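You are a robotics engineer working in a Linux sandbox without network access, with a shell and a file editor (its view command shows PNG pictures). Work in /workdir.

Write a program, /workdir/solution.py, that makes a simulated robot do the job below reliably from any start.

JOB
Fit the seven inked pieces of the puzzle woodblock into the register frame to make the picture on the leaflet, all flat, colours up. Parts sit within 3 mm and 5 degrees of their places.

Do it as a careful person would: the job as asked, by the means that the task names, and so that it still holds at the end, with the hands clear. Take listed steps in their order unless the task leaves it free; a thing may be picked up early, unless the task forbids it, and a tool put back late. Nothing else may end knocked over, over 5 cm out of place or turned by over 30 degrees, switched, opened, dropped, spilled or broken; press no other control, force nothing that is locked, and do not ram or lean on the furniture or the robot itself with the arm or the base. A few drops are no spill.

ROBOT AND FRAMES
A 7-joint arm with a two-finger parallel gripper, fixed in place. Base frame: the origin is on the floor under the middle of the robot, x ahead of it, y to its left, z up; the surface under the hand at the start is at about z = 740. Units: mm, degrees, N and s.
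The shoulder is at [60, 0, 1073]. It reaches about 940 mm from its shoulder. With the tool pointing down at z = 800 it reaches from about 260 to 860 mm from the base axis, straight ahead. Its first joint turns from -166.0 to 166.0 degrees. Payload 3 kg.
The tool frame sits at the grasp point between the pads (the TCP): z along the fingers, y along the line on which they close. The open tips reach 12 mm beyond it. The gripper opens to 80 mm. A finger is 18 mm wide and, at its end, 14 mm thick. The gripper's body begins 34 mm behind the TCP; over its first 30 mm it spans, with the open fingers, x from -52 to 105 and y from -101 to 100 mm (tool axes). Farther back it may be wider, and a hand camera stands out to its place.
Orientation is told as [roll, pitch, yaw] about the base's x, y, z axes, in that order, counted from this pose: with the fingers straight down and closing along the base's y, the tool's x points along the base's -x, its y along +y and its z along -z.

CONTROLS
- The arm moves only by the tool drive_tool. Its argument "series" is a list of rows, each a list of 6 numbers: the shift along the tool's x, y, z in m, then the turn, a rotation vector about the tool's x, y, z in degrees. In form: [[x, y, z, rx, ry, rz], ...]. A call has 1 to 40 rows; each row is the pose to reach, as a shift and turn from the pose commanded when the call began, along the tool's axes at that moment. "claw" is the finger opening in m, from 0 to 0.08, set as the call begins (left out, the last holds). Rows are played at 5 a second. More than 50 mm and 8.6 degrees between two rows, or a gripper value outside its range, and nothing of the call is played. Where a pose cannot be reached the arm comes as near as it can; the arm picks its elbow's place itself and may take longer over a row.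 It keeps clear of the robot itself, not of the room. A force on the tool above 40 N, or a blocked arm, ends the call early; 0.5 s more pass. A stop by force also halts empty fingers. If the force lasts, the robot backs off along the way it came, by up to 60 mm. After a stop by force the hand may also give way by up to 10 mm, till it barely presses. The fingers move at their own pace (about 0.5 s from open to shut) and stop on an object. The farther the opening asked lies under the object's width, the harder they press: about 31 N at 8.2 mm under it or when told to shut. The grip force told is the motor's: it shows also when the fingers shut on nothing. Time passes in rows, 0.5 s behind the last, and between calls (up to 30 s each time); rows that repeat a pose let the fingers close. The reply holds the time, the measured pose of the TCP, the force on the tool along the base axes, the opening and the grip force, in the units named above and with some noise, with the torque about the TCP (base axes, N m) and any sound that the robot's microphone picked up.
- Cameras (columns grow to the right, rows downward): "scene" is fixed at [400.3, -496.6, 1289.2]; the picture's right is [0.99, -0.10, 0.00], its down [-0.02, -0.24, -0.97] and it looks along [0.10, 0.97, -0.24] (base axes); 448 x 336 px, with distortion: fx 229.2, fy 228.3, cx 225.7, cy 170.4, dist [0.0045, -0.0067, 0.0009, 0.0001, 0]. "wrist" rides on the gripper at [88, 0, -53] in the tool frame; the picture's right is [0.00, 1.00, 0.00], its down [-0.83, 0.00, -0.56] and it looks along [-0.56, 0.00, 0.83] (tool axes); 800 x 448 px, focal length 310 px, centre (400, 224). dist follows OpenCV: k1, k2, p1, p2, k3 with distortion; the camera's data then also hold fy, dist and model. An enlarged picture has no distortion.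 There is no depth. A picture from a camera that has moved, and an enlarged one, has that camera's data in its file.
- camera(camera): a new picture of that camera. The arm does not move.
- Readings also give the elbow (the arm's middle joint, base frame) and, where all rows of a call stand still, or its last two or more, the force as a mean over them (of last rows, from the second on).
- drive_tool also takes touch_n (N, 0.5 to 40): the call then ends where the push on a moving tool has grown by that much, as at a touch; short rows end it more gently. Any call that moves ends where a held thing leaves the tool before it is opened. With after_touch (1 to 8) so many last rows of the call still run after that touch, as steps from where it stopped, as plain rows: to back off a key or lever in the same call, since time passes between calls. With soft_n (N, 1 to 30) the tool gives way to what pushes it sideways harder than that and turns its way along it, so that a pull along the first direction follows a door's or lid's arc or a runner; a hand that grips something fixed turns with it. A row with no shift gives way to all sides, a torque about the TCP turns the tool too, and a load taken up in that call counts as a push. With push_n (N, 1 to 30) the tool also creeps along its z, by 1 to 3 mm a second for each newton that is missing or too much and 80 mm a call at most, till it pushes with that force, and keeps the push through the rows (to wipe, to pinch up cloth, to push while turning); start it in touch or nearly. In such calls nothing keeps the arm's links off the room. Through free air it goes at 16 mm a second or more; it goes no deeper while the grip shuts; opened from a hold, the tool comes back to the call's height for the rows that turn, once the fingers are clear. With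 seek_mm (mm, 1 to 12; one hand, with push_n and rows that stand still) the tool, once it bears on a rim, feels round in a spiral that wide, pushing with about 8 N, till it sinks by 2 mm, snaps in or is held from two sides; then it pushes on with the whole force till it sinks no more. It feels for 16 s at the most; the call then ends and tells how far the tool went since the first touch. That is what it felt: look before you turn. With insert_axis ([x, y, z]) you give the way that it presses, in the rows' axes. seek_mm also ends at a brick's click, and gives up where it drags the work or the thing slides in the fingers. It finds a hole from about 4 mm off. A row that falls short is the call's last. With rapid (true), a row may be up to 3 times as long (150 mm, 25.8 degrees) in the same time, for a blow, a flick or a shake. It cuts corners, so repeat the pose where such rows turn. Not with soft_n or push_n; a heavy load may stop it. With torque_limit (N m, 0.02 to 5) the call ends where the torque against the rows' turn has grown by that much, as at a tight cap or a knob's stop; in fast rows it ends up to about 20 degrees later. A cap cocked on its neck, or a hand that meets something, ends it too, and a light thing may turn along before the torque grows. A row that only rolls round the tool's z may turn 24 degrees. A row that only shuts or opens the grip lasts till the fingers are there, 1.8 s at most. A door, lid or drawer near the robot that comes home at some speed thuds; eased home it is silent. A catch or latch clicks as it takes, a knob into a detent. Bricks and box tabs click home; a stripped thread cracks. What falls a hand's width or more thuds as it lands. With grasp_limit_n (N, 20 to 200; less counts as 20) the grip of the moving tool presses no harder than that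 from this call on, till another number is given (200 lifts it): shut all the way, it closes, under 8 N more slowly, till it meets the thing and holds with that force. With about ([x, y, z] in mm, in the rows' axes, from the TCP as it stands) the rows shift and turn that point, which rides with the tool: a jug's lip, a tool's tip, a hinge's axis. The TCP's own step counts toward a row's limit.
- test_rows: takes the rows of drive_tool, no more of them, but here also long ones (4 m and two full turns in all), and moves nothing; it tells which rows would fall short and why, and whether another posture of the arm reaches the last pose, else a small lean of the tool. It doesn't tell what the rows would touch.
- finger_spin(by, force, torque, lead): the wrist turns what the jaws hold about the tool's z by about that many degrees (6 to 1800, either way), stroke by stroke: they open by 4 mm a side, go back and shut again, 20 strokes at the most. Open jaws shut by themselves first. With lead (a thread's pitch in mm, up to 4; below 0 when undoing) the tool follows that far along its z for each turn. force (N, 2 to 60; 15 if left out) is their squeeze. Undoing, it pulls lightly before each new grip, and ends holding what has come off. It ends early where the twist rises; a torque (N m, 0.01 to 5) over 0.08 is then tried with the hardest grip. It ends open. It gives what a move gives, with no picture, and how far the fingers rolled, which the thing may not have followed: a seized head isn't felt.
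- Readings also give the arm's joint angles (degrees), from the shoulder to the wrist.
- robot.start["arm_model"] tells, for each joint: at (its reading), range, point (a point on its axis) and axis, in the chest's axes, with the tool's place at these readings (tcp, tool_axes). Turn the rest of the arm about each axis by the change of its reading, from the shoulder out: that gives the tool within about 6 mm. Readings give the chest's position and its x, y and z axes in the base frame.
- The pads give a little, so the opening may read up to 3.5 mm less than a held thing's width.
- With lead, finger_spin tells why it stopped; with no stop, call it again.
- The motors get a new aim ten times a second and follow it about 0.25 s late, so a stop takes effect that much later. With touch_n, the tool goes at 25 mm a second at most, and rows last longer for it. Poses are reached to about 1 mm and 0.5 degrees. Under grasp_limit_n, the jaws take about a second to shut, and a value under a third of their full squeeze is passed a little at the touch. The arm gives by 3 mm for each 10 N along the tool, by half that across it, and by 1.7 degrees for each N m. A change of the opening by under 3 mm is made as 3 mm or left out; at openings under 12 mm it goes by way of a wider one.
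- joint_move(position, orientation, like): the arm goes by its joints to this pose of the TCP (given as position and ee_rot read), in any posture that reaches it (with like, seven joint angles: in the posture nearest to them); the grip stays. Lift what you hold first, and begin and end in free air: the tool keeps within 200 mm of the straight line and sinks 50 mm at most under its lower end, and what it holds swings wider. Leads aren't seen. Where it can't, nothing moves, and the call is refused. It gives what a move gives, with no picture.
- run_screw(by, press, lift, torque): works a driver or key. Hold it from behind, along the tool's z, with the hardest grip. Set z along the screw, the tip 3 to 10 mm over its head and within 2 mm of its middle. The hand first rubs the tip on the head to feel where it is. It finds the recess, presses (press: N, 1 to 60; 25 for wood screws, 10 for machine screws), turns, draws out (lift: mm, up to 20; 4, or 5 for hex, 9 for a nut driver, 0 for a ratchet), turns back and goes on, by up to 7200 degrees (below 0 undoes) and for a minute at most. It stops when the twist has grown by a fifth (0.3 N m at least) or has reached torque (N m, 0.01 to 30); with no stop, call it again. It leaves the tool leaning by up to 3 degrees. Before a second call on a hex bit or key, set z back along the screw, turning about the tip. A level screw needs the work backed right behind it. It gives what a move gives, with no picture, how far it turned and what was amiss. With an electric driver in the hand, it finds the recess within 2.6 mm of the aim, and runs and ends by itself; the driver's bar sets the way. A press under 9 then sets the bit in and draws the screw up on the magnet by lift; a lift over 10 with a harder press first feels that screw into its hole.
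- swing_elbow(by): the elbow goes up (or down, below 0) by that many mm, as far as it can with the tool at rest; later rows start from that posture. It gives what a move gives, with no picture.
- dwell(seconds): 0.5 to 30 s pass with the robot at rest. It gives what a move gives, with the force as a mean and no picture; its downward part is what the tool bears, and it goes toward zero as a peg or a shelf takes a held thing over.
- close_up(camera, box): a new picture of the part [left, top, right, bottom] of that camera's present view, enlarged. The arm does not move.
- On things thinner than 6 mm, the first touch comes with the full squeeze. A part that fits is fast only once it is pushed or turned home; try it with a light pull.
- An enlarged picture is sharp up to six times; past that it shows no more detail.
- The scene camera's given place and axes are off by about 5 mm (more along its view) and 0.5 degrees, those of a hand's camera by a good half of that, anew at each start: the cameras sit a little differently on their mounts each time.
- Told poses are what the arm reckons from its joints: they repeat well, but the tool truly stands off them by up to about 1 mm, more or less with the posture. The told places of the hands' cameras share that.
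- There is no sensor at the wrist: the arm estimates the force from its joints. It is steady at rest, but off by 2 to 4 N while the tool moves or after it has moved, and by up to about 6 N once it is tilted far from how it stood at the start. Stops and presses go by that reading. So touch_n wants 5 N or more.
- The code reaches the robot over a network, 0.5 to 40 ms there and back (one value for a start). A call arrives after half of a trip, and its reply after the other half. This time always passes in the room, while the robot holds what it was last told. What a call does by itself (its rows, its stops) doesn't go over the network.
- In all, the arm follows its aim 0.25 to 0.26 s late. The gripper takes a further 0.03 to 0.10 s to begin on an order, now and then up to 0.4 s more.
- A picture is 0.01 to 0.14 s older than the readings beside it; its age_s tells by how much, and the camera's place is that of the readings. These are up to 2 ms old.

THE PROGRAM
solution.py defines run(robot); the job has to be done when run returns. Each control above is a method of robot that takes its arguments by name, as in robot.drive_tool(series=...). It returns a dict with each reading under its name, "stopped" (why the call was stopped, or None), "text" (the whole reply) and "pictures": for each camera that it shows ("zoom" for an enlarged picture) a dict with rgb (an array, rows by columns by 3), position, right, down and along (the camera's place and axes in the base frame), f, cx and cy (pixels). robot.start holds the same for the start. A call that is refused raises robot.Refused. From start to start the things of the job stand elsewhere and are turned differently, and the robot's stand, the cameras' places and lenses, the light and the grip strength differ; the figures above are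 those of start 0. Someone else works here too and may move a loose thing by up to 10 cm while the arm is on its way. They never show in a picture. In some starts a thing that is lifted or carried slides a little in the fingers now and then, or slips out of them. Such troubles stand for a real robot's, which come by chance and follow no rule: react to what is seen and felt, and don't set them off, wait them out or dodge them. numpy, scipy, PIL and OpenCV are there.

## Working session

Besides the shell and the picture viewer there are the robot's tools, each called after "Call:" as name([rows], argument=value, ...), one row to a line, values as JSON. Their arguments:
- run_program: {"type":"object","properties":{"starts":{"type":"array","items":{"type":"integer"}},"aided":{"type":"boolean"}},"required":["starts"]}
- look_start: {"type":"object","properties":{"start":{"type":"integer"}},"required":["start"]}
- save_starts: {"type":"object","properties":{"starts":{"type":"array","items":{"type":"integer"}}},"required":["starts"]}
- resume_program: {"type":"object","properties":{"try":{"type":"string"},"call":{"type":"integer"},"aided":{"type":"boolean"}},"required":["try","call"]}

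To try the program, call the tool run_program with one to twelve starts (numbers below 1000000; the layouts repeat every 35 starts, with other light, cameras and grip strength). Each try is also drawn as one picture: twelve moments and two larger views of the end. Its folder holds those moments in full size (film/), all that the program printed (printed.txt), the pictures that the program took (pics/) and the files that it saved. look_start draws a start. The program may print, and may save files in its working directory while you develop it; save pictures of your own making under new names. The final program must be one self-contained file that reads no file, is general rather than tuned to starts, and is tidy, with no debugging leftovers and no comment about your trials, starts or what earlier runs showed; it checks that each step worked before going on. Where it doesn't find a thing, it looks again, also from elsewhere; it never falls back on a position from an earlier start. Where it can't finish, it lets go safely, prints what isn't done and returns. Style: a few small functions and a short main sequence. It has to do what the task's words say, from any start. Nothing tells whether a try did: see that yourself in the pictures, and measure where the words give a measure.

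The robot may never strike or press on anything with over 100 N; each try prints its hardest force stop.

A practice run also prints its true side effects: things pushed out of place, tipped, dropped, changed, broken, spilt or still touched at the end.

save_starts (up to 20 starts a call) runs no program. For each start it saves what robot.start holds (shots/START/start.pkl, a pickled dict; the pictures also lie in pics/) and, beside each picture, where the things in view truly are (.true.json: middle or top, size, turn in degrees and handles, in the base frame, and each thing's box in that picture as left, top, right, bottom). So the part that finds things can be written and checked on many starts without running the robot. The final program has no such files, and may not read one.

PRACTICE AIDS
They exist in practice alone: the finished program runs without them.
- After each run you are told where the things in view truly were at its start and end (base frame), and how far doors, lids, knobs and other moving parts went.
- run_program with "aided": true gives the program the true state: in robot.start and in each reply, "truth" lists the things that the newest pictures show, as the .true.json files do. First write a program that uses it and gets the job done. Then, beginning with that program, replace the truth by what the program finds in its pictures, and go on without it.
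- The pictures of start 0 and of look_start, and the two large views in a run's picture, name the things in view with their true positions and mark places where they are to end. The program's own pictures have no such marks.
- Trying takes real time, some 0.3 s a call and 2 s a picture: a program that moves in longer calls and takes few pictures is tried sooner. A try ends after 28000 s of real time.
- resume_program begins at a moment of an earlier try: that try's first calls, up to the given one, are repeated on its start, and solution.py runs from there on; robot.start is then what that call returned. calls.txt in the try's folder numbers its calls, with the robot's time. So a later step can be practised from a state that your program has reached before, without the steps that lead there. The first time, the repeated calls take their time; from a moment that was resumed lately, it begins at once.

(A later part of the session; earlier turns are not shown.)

```bash
cd /workdir && sed -n 330,900p solution.py
```

```text
    contrast, x, y, yaw = match(scores, cells, piece.outline, 7, range(0, 360, 6))
    log("   search", piece.name, height, float(contrast), x, y, yaw)
    return pose_at(x, y, height, yaw) if contrast > 0.25 else None


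def find_ticks(view, frame, reach):
    """The register ticks on the rails, as (number, pixel) for each that shows."""
    cell, ticks = 0.15, []
    patch = grid((0, 0), 9, cell)[:, 47:-47]
    line = np.exp(-(patch[..., 0] / 0.35) ** 2) * np.clip((7.3 - abs(patch[..., 1])) / 0.6, 0, 1)
    for number, tick in enumerate(TICKS):
        cells = grid(tick, 9 + reach, cell)
        red = view.colours(frame, cells)[..., 0]
        if np.isnan(red).mean() > 0.5:
            continue
        red = np.nan_to_num(red, nan=np.nanmedian(red))
        darkness = cv2.morphologyEx(red, cv2.MORPH_BLACKHAT, np.ones((1, 15)))
        scores = cv2.matchTemplate(darkness, line.astype(np.float32), cv2.TM_CCOEFF_NORMED)
        row, column = np.unravel_index(scores.argmax(), scores.shape)
        log("   tick", number, float(scores.max()))
        if scores.max() > 0.65:
            middle = cells[row + line.shape[0] // 2, column + line.shape[1] // 2]
            ticks.append((number, view.project(apply(frame, middle))))
    return ticks


def calibrate(sightings, frame):
    """The frame's pose and the camera's error on its mount, from (view, ticks) pairs."""
    def costs(unknown):
        misses = []
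        for view, ticks in sightings:
            view.mount = pose_at(*unknown[4:])
            per_mm = view.focal / np.linalg.norm(frame[:3, 3] - view.told[:3, 3])
            misses += [(view.project(apply(frame @ pose_at(*unknown[:4]), TICKS[number])) - pixel) / per_mm
                       for number, pixel in ticks]
        return np.r_[np.ravel(misses) / 0.2, unknown / [20, 20, 0.4, 10, 3, 3, 3, 0.3, 0.3, 0.3]]

    result = least_squares(costs, np.zeros(10), loss="soft_l1", f_scale=2)
    log("calibrate", result.x, "rms", float(np.std(result.fun[:-10]) * 0.2), float(abs(result.fun[:-10]).max() * 0.2))
    return frame @ pose_at(*result.x[:4]), pose_at(*result.x[4:])


def lettering(view, frame):
    """How much dark print there is where the word FOOT belongs."""
    red = view.colours(frame, grid((0, -73.5), 20, 0.4)[33:-33])[..., 0]
    return np.mean(red < 0.65 * np.nanmedian(red))


def find_leaflet(views, frame):
    """The pose of the leaflet's lower front edge, its y axis pointing behind it, or None."""
    cells = grid((0, 260), 380, 2.5)
    layers = top_views(views, apply(frame, cells)[..., :2], TABLE + 2)
    scores = (likeness(layers, PAPER) - likeness(layers, GREY)) * (cells[..., 1] > PLATE[1])
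    contrast, x, y, yaw = match(scores, cells, rectangle(210, 5) + [0, 5], rectangle(224, 11) - [0, 1],
                                np.arange(-45, 45, 1.5))
    log("leaflet", float(contrast), x, y, yaw)
    return frame @ pose_at(x, y, TABLE - frame[2, 3], yaw) if contrast > 0.6 else None


# ---------------------------------------------------------------- moving

HAND_CORNERS = np.array([(x, side * y, z) for side in (-1, 1) for x, y, z in (
    (25, 101, 34), (-25, 101, 34), (32, 101, 100), (-32, 101, 100), (52, 45, 34), (-105, 40, 34),
    (-115, 40, 80), (10, 55, -12), (-10, 55, -12))])


def wrist_of(aim):
    """Where the arm's last two links meet."""
    up = pose_at(*aim)[:3, 2]
    outward = np.r_[heading(bearing(aim[:3] + 207 * up)), 0]
    outward -= up * (outward @ up)
    return aim[:3] + 207 * up - 88 * outward / np.linalg.norm(outward)


def in_reach(aim):
    return (np.linalg.norm(wrist_of(aim) - SHOULDER) < 708 and np.hypot(*(aim[:2] - SHOULDER[:2])) > 230
            and abs(aim[3] - bearing(aim) - 45) < 165)


def clearance(aim, leaflet, load=()):
    """The room between the leaflet's stand and the hand, its load and the forearm."""
    hand, wrist = pose_at(*aim), wrist_of(aim)
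    span = np.linalg.norm(wrist - SHOULDER)
    line = (wrist - SHOULDER) / span
    up = np.array([0, 0, 1]) - line * line[2]
    along = (327 ** 2 - 393 ** 2 + span ** 2) / (2 * span)
    elbow = SHOULDER + line * along + up / np.linalg.norm(up) * np.sqrt(max(327 ** 2 - along ** 2, 0))
    corners = apply(hand, [*HAND_CORNERS, *load])
    links = np.vstack([apply(hand, [(0, 0, 140), (0, 0, 207)]), np.linspace(wrist, elbow, 9)])
    x, y, z = apply(np.linalg.inv(leaflet), np.vstack([corners, links])).T
    room = np.max([abs(x) - 210, 0.45 * z - 0.89 * y, y - 193, z - 265], 0)
    return min(room[:len(corners)].min(), room[len(corners):].min() - 65)


class Arm:
    """Moves the hand to aims and takes pictures with the wrist camera."""

    def __init__(self, robot):
        self.robot = robot
        self.reply = robot.start
        self.aim = aim_of(self.pose())
        self.mount = np.eye(4)

    def pose(self):
        return pose_at(*self.reply["position"], *self.reply["ee_rot"][::-1])

    def error(self):
        """How far the hand stands off its aim."""
        error = numbers_of(self.pose()) - self.aim
        return np.r_[error[:3], wrap(error[3:])]

    def play(self, aims, **options):
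        """Run one row for each aim; False if the arm was stopped or fell short."""
        origin = np.linalg.inv(pose_at(*self.aim))
        steps = [origin @ pose_at(*aim) for aim in aims]
        rows = [[*HAND_TO_TOOL @ step[:3, 3] / 1000,
                 *HAND_TO_TOOL @ Rotation.from_matrix(step[:3, :3]).as_rotvec(degrees=True)] for step in steps]
        self.reply = self.robot.drive_tool(series=np.array(rows).tolist(), **options)
        self.aim = np.array(aims[-1], float)
        error = self.error()
        arrived = not self.reply["stopped"] and abs(error[:3]).max() < 6 and abs(error[3:]).max() < 3
        if not arrived:
            log("  NOT ARRIVED", self.aim, error, self.reply["stopped"], self.reply["ft_force"], self.reply["text"].split("\n")[-1])
            self.aim += error
        return arrived

    def move(self, *goals, step=40.0, **options):
        """Go straight from goal to goal, by so many mm a row; False if that didn't work."""
        aims = [self.aim]
        for goal in goals:
            way = goal - aims[-1]
            count = max(np.linalg.norm(way[:3]) / step, abs(way[3:]).sum() / 8)
            aims += list(np.linspace(aims[-1], goal, int(count) + 2)[1:])
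        aims = aims[1:] + aims[-1:]
        return all(self.play(aims[i:i + 40], **options) for i in range(0, len(aims), 40))

    def settle(self, goal, within):
        """Get as near to a goal as asked; a dying wobble frees the joints from their friction."""
        wobble = np.array([1.5, 1.5, 1.0, 1.0, 0.6, 0.6])
        self.move(goal)
        for attempt in range(12):
            error = self.error()
            if np.hypot(*error[:2]) + 0.6 * abs(error[3:]).max() < within * (1 + attempt / 8) and abs(error[2]) < 0.6:
                log("   settled", attempt, error)
                return True
            self.aim += 0.6 * error
            self.play([goal + wobble * size for size in (1, -0.8, 0.6, -0.45, 0.3, -0.2, 0.1, 0, 0)])
        log("   unsettled", self.error())
        return abs(self.error()).max() < 1.5

    def grip(self, opening):
        self.play([self.aim], claw=float(np.clip(opening, 0, 80)) / 1000)
        return self.reply["grip_width"]

    def look(self, points=None):
        """A picture; with points, enlarged to the part that shows them."""
        if points is None:
            picture = self.robot.camera(camera="wrist")["pictures"]["wrist"]
        else:
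            seen = apply(np.linalg.inv(self.pose() @ CAMERA @ self.mount), points)
            pixels = np.clip((400, 224) + 310.5 * seen[:, :2] / np.maximum(seen[:, 2:], 1), 0, (800, 448))
            half = np.array([25, 14]) * np.clip(np.ceil(max((np.ptp(pixels, axis=0) + 36) / (50, 28))), 3, 16)
            middle = np.clip(np.round((pixels.min(0) + pixels.max(0)) / 2), half, (800, 448) - half)
            box = np.r_[middle - half, middle + half].astype(int).tolist()
            picture = self.robot.close_up(camera="wrist", box=box)["pictures"]["zoom"]
        return View(picture, self.pose(), self.reply["grip_width"], self.mount)


def station(angle, radius=430, height=1130):
    """An aim high over everything, looking out along a bearing."""
    return np.array([*SHOULDER[:2] + radius * heading(angle), height, angle, 8, 0])


def aim_looking_at(point, yaw, above):
    """The upright aim that has a point in the middle of the picture, from so far above it."""
    back = (above + 53) * 0.682 - 88
    return aim_of(pose_at(*point[:2] - back * heading(yaw), point[2] + above, yaw))


# ---------------------------------------------------------------- the job

class Job:
    def __init__(self, robot):
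        self.arm = Arm(robot)
        self.pieces = [Piece(name) for name in PUZZLE]
        self.frame = self.leaflet = self.area = None

    # ---- getting about

    def safe(self, aim, load=(), margin=10):
        return in_reach(aim) and clearance(aim, self.leaflet, load) > margin

    def travel(self, goal, load=()):
        """Go to a goal over the pieces, as low as the leaflet allows; False if that didn't work."""
        start = self.arm.aim
        margin = min(8, clearance(start, self.leaflet, load) - 1)
        for up, back in product((0, 60, 130, 200, 300), (0, 40, 80, 130)):
            height = max(start[2], goal[2], CARRY + up)
            above = [np.r_[aim[:2], height, aim[3:]] for aim in (start, goal)]
            aside = [aim - np.r_[back * self.leaflet[:2, 1], 0, 0, 0, 0] for aim in above]
            way = [above[0], *aside, above[1], goal]
            steps = [aim for a, b in zip(way, way[1:]) for aim in np.linspace(a, b, 16)]
            if all(clearance(aim, self.leaflet, load) > margin for aim in steps) and (
                    back == 0 or all(map(in_reach, aside))):
                return self.arm.move(*way)
        log("  no way to", goal)
        return False

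    def sweep_to(self, goal):
        """Swing to a station, above the height of the leaflet."""
        start = self.arm.aim
        angles = np.linspace(bearing(start), bearing(goal), 4)[1:-1]
        way = [station(angle, height=goal[2]) for angle in angles]
        self.arm.move(np.r_[start[:2], max(start[2], goal[2] - 40), start[3:]])
        return self.arm.move(*way, goal)

    # ---- finding things

    def survey(self, radius=430, height=1130):
        """Pictures of the whole table."""
        angles = sorted((-70, -42, -14, 14, 42, 70), reverse=bearing(self.arm.aim) > 0)
        views = []
        for angle in angles:
            self.sweep_to(station(angle, radius, height))
            views.append(self.arm.look())
        return views

    def find_frame(self, views):
        """The frame's pose, proved by its ticks and turned by its lettering, or None."""
        cells = grid((450, 0), 900, 4)
        layers = top_views(views, cells, RAIL - 5)
        scores = likeness(layers, WOOD) - likeness(layers, GREY)
        for _ in range(3):
            contrast, x, y, yaw = match(scores, cells, rectangle(*PLATE), 16, range(0, 180, 3))
            log("frame", float(contrast), x, y, yaw)
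            frame = pose_at(x, y, RAIL, yaw)
            self.sweep_to(station(bearing((x, y))))
            view = self.arm.look(apply(frame, rectangle(*PLATE)))
            ticks = find_ticks(view, frame, 14)
            if len(ticks) >= 3:
                frame = calibrate([(view, ticks)], frame)[0]
                log("lettering", lettering(view, frame), lettering(view, frame @ pose_at(yaw=180)))
                return max(frame, frame @ pose_at(yaw=180), key=lambda pose: lettering(view, pose))
            scores[np.linalg.norm(cells - (x, y), axis=-1) < 60] = 0
        return None

    def measure_frame(self):
        """Look at the frame from all round: this fixes both the frame and the camera's mount."""
        sightings = []
        for turn in (0, -80, 90, 170):
            aim = aim_looking_at(self.frame[:3, 3], bearing(self.frame[:3, 3]) + turn, 125)
            if self.safe(aim) and self.travel(aim):
                view = self.arm.look(apply(self.frame, TICKS * 1.15))
                sightings.append((view, find_ticks(view, self.frame, 9)))
        if sum(len(ticks) >= 3 for _, ticks in sightings) < 2:
            raise Trouble("the frame can't be measured")
        self.frame, self.arm.mount = calibrate(sightings, self.frame)

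    def spot_pieces(self, views, pieces):
        """Rough poses from a survey; the leaflet's own pictures of the pieces don't count."""
        for view in views:
            view.mount = self.arm.mount
            view.hide(apply(self.leaflet, [(x, y, z) for x in (-212, 212) for y, z in ((0, 0), (135, 265))]))
        for piece in pieces:
            piece.pose = search(views, piece, grid(self.frame[:2, 3], 690, 3), LYING)

    def prepare(self):
        for radius, height in ((430, 1130), (340, 1200), (540, 1100)):
            views = self.survey(radius, height)
            self.frame = self.find_frame(views)
            self.leaflet = None if self.frame is None else find_leaflet(views, self.frame)
            if self.leaflet is not None:
                break
        else:
            raise Trouble("the frame and its leaflet weren't found")
        self.measure_frame()
        self.spot_pieces(views, self.pieces)
        known = [piece.rim() for piece in self.pieces if piece.pose is not None]
        corners = np.vstack([apply(self.frame, rectangle(*PLATE)), *known])[:, :2]
        self.area = cv2.convexHull(corners.astype(np.float32))[:, 0].astype(float)
        log("FRAME", numbers_of(self.frame), "LEAFLET", numbers_of(self.leaflet))

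    def recognise(self, view, piece, cells, heights):
        """Find a piece in a picture, where it was or else on a grid; True if it shows."""
        pose = None if piece.pose is None else fit_resting(view, piece, piece.pose)
        for height in heights:
            if pose is None:
                guess = search([view], piece, cells, height)
                pose = None if guess is None else fit_resting(view, piece, guess)
        if pose is not None:
            piece.pose = pose
        return pose is not None

    def inspect(self, piece):
        """Look closely where a piece was, and note the loose ones round it; True if it shows."""
        spot = piece.pose[:3, 3]
        looks = [aim_looking_at(spot, bearing(spot) + turn, above)
                 for above in (125, 200, 280) for turn in (0, 70, -70, 140)]
        for aim in [aim for aim in looks if self.safe(aim)][:2]:
            self.travel(aim)
            self.arm.grip(80)
            view, cells = self.arm.look(), grid(spot, 160, 1.6)
            if self.recognise(view, piece, cells, (LYING, SEATED, LYING + 14, SEATED + THICK)):
                for other in self.pieces:
                    if other is not piece and not self.seated(other):
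                        self.recognise(view, other, cells, (LYING,))
                return True
        return False

    def locate(self, piece):
        """Find a piece where it was, or else anywhere on the table."""
        if piece.pose is not None and self.inspect(piece):
            return True
        for radius, height in ((430, 1130), (540, 1100)):
            self.spot_pieces(self.survey(radius, height), [piece])
            if piece.pose is not None and self.inspect(piece):
                return True
        return False

    # ---- places in the frame

    def place_of(self, piece, x=0.0, y=0.0, up=0.0):
        return self.frame @ pose_at(piece.home[0] + x, piece.home[1] + y, SEATED - RAIL + up)

    def offset(self, piece):
        return numbers_of(np.linalg.inv(self.place_of(piece)) @ piece.pose)

    def seated(self, piece):
        if piece.pose is None:
            return False
        offset = self.offset(piece)
        return np.hypot(*offset[:2]) < 2.5 and abs(offset[3]) < 4 and abs(piece.rim()[:, 2] - SEATED).max() < 1.5

    def gap(self, piece, points, height):
        """How near points come to the other pieces, and to the parts of the frame above a height."""
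        gaps = [distance(points, other.rim()).min(-1) for other in self.pieces
                if other is not piece and other.pose is not None and other.rim()[:, 2].max() > height - 1]
        local = apply(np.linalg.inv(self.frame), points)
        if height < RAIL + 1:
            outer = rectangle(*RAILS if height > FLOOR - 3 else PLATE)
            gaps.append(np.maximum(distance(local, outer), -distance(local, rectangle(*POCKET))).min(-1))
        return np.min([np.full(points.shape[:-2], 99.0), *gaps], 0)

    # ---- picking up

    def grip_options(self, piece, pose):
        """The ways to take a piece at a pose and set it in its place, the best first."""
        options = []
        for (rank, (x, y, direction, width)), flip in product(enumerate(piece.grips), (-90, 90)):
            hold = pose_at(x, y, TIP - BITE, direction + flip)
            take, give = aim_of(pose @ hold), aim_of(self.place_of(piece) @ hold)
            opening = min(width + 10, 80)
            fingers = apply(pose @ hold, finger_tips(opening))
            if self.safe(take) and self.safe(give) and self.gap(piece, fingers, fingers[:, 2].min()) > 2.5:
                strain = sum(max(abs(aim[3] - bearing(aim) - 45) - 135, 0) / 12 for aim in (take, give))
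                cost = rank + strain + 10 * piece.failed_grips.count((rank, flip))
                options.append((cost, (rank, flip), hold, width, opening))
        return sorted(options, key=lambda option: option[:2])

    def pick(self, piece, hold, width, opening):
        """Take a piece by its top edge and lift it; True if it is held."""
        arm = self.arm
        if not self.travel(raised(aim_of(piece.pose @ hold), 45)):
            return False
        arm.grip(opening)
        before = piece.pose
        pose = fit_resting(arm.look(piece.rim()), piece, before)
        if pose is None or np.linalg.norm(pose[:3, 3] - before[:3, 3]) > 4:
            return False
        piece.pose = pose
        take = aim_of(pose @ hold)
        arm.settle(raised(take, BITE + 6), 0.8)
        held = arm.move(take, step=4, touch_n=7) and abs(arm.grip(0) - width + 1) < 3.5
        log("  pick", piece.name, held, arm.reply["grip_width"], width, arm.reply["finger_force"], arm.error())
        if not held:
            arm.grip(opening)
        return arm.move(raised(take, 12), np.r_[take[:2], max(CARRY, take[2] + 30), take[3:]], step=15) and held

    def slides(self, piece):
        """Shifts over the table to where a piece can be taken, the shortest first."""
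        edge = apply(piece.pose, piece.edge[::3])
        bottom = edge[:, 2].min() - THICK
        room = min(self.gap(piece, edge, bottom) - 0.7, 6)
        for length, angle in product((35, 60, 90, 120, 160, 200), range(0, 360, 15)):
            shift = np.r_[length * heading(bearing(piece.pose[:3, 3]) + 180 + angle), 0]
            path = edge + np.linspace(0, 1, length // 6)[:, None, None] * shift
            x, y, _ = apply(np.linalg.inv(self.leaflet), path).T
            to_leaflet = np.maximum(abs(x) - 210, abs(y - 96) - 97).min(0)
            if (distance(path[-1], self.area).max() < 25 and to_leaflet.min() > min(to_leaflet[0] - 0.7, 10)
                    and self.gap(piece, path, bottom).min() > room
                    and all(self.grip_options(piece, pose_at(*shift * share) @ piece.pose) for share in (0.7, 1))):
                yield shift

    def fingertip_aims(self, piece, points):
        """Aims that set the shut fingertips on points of a piece, upright if that can be."""
        for (lean, turn), point in product(((0, 0), (0, 90), (0, -90), (0, 180), (15, 180), (28, 180), (40, 180)),
                                           apply(piece.pose, points)):
            touch = pose_at(*point, bearing(point) + turn, lean)
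            yield aim_of(touch @ pose_at(-9 if lean else 0, 0, TIP))

    def drag(self, piece):
        """Slide a piece, with the fingertips on its face, to where it can be taken."""
        arm = self.arm
        points = sorted(piece.core, key=np.linalg.norm)
        aims = [aim for aim in self.fingertip_aims(piece, points[:len(points) * 3 // 4:4]) if self.safe(aim)]
        for shift in self.slides(piece):
            for start in aims:
                end = start + np.r_[shift, 0, 0, 0]
                if all(self.safe(aim, margin=8) for aim in np.linspace(start, end, 8)):
                    log("  drag", piece.name, start, shift)
                    arm.grip(0)
                    if self.travel(raised(start, 45)) and arm.move(raised(start, 5)):
                        arm.move(raised(start, -6), step=1.5, touch_n=5)
                        arm.move(arm.aim + np.r_[shift, 0, 0, 0], step=8, push_n=6)
                        log("  dragged", arm.reply["position"], arm.reply["ft_force"], arm.reply["elbow"])
                        piece.pose = pose_at(*shift) @ piece.pose
                        arm.move(raised(arm.aim, 45))
                    return True
        return False

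    # ---- setting in

    def holding(self, width):
        return abs(self.arm.reply["grip_width"] - width + 1) < 5

    def measure_hold(self, piece, hold):
        """The hand's pose in the axes of the piece that it holds, as the camera sees it, or None."""
        guess = self.arm.pose() @ np.linalg.inv(hold)
        view = self.arm.look(apply(guess, piece.outline))
        pose = fit(view, piece, guess, FREE, (6, 3, 1.5, 0.7, 0.3))
        return None if pose is None else np.linalg.inv(pose) @ view.hand

    def entry_shift(self, piece, hold):
        """Look at the neighbours; the shift off its place at which a piece passes them best."""
        view = self.arm.look()
        held = view.hand @ np.linalg.inv(hold)
        view.hide(np.vstack([apply(held @ pose_at(z=z), piece.outline * 1.04) for z in (0, -THICK)]))
        for other in self.pieces:
            if other is not piece and self.seated(other):
                pose = fit(view, other, other.pose, np.array([0.7, 0.7, 0.2, 0.5, 0.1, 0.1]), (1.5, 0.7, 0.3))
                other.pose = other.pose if pose is None else pose
        shifts = grid((0, 0), 2.4, 0.2).reshape(-1, 2)
        gaps = self.gap(piece, apply(self.place_of(piece), piece.edge[::2] + shifts[:, None]), SEATED - 3)
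        best = np.argmax(np.minimum(gaps, 2) - 0.1 * np.linalg.norm(shifts, axis=1))
        log("  entry", shifts[best], gaps[best])
        return shifts[best], gaps[best]

    def drop_height(self, piece, hold, width):
        """How far over the pocket's floor a piece is when the fingers are just clear of all else."""
        fingers = apply(self.place_of(piece) @ hold, np.vstack([finger_tips(width), finger_tips(width + 7)]))
        under = SEATED if self.gap(piece, fingers, SEATED - 3) < 1 else RAIL
        return max(under + 1.2 - fingers[:, 2].min(), 0.5)

    def lower(self, goal):
        """Go down gently; False if something is in the way."""
        free = self.arm.move(goal, step=1.2, touch_n=9) and self.arm.error()[2] < 1.0
        log("   lower", free, self.arm.error(), self.arm.reply["ft_force"], self.arm.reply["position"])
        return free

    def insert(self, piece, hold, width):
        """Set a held piece into its place and let go; False if it is still held or was lost."""
        arm = self.arm

        def aim(shift, up):
            return aim_of(self.place_of(piece, *shift, up) @ hold)

        load = apply(np.linalg.inv(hold) @ pose_at(z=-THICK), piece.outline)
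        self.travel(aim((0, 0), THICK + 12), load)
        for _ in range(4):
            if not self.holding(width):
                return False
            arm.move(aim((0, 0), THICK + 7))
            hold = self.measure_hold(piece, hold)
            if hold is None or tilt(hold) > 12 or self.drop_height(piece, hold, width) > 13:
                return False
            log("  hold", numbers_of(hold))
            shift, gap = self.entry_shift(piece, hold)
            drop = self.drop_height(piece, hold, width)
            arm.settle(aim(shift, THICK + 3), 0.3)
            if self.lower(aim(shift, THICK - 5)):
                shift = shift if gap < 1.2 else (0, 0)
                arm.move(aim(shift, THICK - 8), step=1.2)
                self.lower(aim(shift, drop))
                arm.grip(width + 6)
                piece.pose = self.place_of(piece)
                return arm.move(raised(arm.aim, 40), step=15)
            arm.move(aim(shift, THICK + 7))
        return False

    def put_back(self, piece, hold, width, opening):
        """Set a piece down where it was taken from, if it is still held."""
        arm = self.arm
        if self.holding(width):
            take = aim_of(piece.pose @ hold)
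            self.travel(raised(take, 30))
            arm.move(take, step=3, touch_n=6)
        else:
            piece.pose = arm.pose() @ np.linalg.inv(hold)
        arm.grip(opening)
        arm.move(raised(arm.aim, 40))

    def fit_in(self, piece):
        """Work on one piece until it is seen in its place."""
        for _ in range(7):
            if not self.locate(piece):
                return
            log("LOCATED", piece.name, numbers_of(piece.pose), "offset", self.offset(piece), "t", self.arm.reply["time_s"], self.arm.reply["elbow"])
            if self.seated(piece):
                return
            options = self.grip_options(piece, piece.pose)
            if not options:
                if not self.drag(piece):
                    return
                continue
            cost, grip, hold, width, opening = options[0]
            log("  grip", cost, grip)
            if not self.pick(piece, hold, width, opening):
                piece.failed_grips.append(grip)
            elif not self.insert(piece, hold, width):
                self.put_back(piece, hold, width, opening)


def run(robot):
    job = Job(robot)
    job.prepare()
    for piece in job.pieces:
        job.fit_in(piece)
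    job.inspect(job.pieces[1])
    for piece in job.pieces:
        log("END", piece.name, job.seated(piece), job.offset(piece))
```

Call:
run_program(starts=[25])

```text
start 25: the program ran to its end; ended at 624 s after 417 calls; force stops 0; side effects: none; picture: runs/010_start25/film.png
truly, at the start (base frame, mm): sea piece middle [443.0, -402.0, 752.0], turned -162.0 degrees; hull piece middle [435.0, -211.0, 752.0], turned 40.0 degrees; sail piece middle [624.0, -302.0, 752.0], turned -91.0 degrees; headland piece middle [588.0, 134.0, 752.0], turned 78.0 degrees; sun piece middle [591.0, -490.0, 752.0], turned 3.0 degrees; sky piece middle [354.0, -1.0, 752.0], turned -63.0 degrees; cloud piece middle [730.0, 270.0, 752.0], turned 42.0 degrees; leaflet middle [860.0, -179.0, 873.0], turned -97.0 degrees
truly, at the end (base frame, mm): sea piece middle [569.0, -79.0, 761.0], turned -88.0 degrees; hull piece middle [586.0, -52.0, 761.0], turned -89.0 degrees; sail piece middle [632.0, -268.0, 752.0], turned 117.0 degrees; headland piece middle [605.0, -123.0, 761.0], turned -88.0 degrees; sky piece middle [635.0, -113.0, 761.0], turned -88.0 degrees; cloud piece middle [625.0, -25.0, 761.0], turned -87.0 degrees; leaflet middle [860.0, -179.0, 873.0], turned -97.0 degrees
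  fit headland sight 1.0 share 0.9 rms 1.02 shift [3.27, -2.13, 0.85, -0.63, -0.13, -0.01]
   fit sky sight 0.78 share 0.87 rms 0.57 shift [3.05, -0.46, 0.8, 0.17, -0.21, 0.04]
  entry [-1.2, 0.4] 2.1
   settled 1 [-0.11, -0.02, -0.32, 0.16, 0.16, 0.01]
   lower True [0.39, 0.18, -0.22, 0.16, 0.16, 0.01] [-1.4, -1.2, 1.0] [656.7, -12.2, 794.4]
  NOT ARRIVED [655.94, -13.59, 776.82, -28.46, -0.36, 0.39] [-0.34, 0.39, 12.38, -0.04, 0.06, -0.39] stopped in row 6: the force on the tool changed by as much as was asked; the commanded pose now lies on the row's line, as far along as the tool got [-1.0, -1.5, -0.4] stopped in row 6: the force on the tool changed by as much as was asked; the commanded pose now lies on the row's line, as far along as the tool got
   lower False [0.0, 0.0, 0.0, 0.0, 0.0, 0.0] [-1.0, -1.5, -0.4] [655.6, -13.2, 789.2]
   fit cloud sight 1.0 share 0.99 rms 0.3 shift [1.64, -2.32, 1.8, 1.31, -0.05, -0.86]
   fit cloud sight 1.0 share 1.0 rms 0.37 shift [-0.0, 0.68, 0.41, -0.06, 0.01, -0.02]
   fit hull sight 1.0 share 1.0 rms 0.3 shift [0.53, 1.12, -1.06, 0.41, 0.59, 2.1]
   fit hull sight 1.0 share 0.99 rms 0.51 shift [-0.03, 0.09, 0.53, -0.31, 0.01, 0.12]
   search sail 763.3 0.36 772.58 -91.56 0
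   fit sail sight 0.84 share 0.44 rms 1.1 shift [-72.45, 23.25, 50.96, 30.12, 10.22, 9.75]
   fit headland sight 1.0 share 1.0 rms 0.39 shift [-1.6, 0.2, 0.47, 0.17, 0.95, -0.11]
   fit headland sight 1.0 share 0.93 rms 0.39 shift [0.84, 0.63, 0.16, -0.22, 0.06, 0.02]
   fit sky sight 1.0 share 0.99 rms 0.43 shift [-1.35, 0.24, -0.74, -0.17, 0.25, 0.25]
   fit sky sight 1.0 share 1.0 rms 0.46 shift [-0.03, -0.01, 0.12, -0.04, 0.06, 0.08]
   search sun 763.3 0.06 535.78 25.24 180
LOCATED cloud [631.78, -14.82, 772.71, -87.3, 0.01, -0.02] offset [1.62, -1.64, 0.47, 1.25, 0.01, -0.02] t 620.8 [219.9, 272.0, 1158.1]
   fit hull sight 1.0 share 1.0 rms 0.4 shift [-0.45, 0.53, 0.32, -0.51, -1.07, 1.31]
   fit hull sight 1.0 share 1.0 rms 0.5 shift [0.1, 0.13, 0.57, 0.67, -0.02, 0.14]
   search sail 763.3 0.07 472.29 -193.09 264
   search sun 763.3 0.06 649.89 -181.89 180
END sea True [-0.83, -0.78, -0.94, -0.02, -0.03, -0.01]
END hull True [1.2, -0.57, 0.63, -0.15, -0.02, 0.14]
END sail False [-591.69, -353.19, -8.94, -7.45, 0.0, 0.0]
END headland True [0.6, -1.6, 0.22, 0.12, 0.06, 0.02]
END sky True [0.86, -1.65, 0.18, 0.13, 0.06, 0.08]
END sun False [368.29, -51.74, -8.48, 91.75, -0.06, -0.12]
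END cloud True [1.62, -1.64, 0.47, 1.25, 0.01, -0.02]
```

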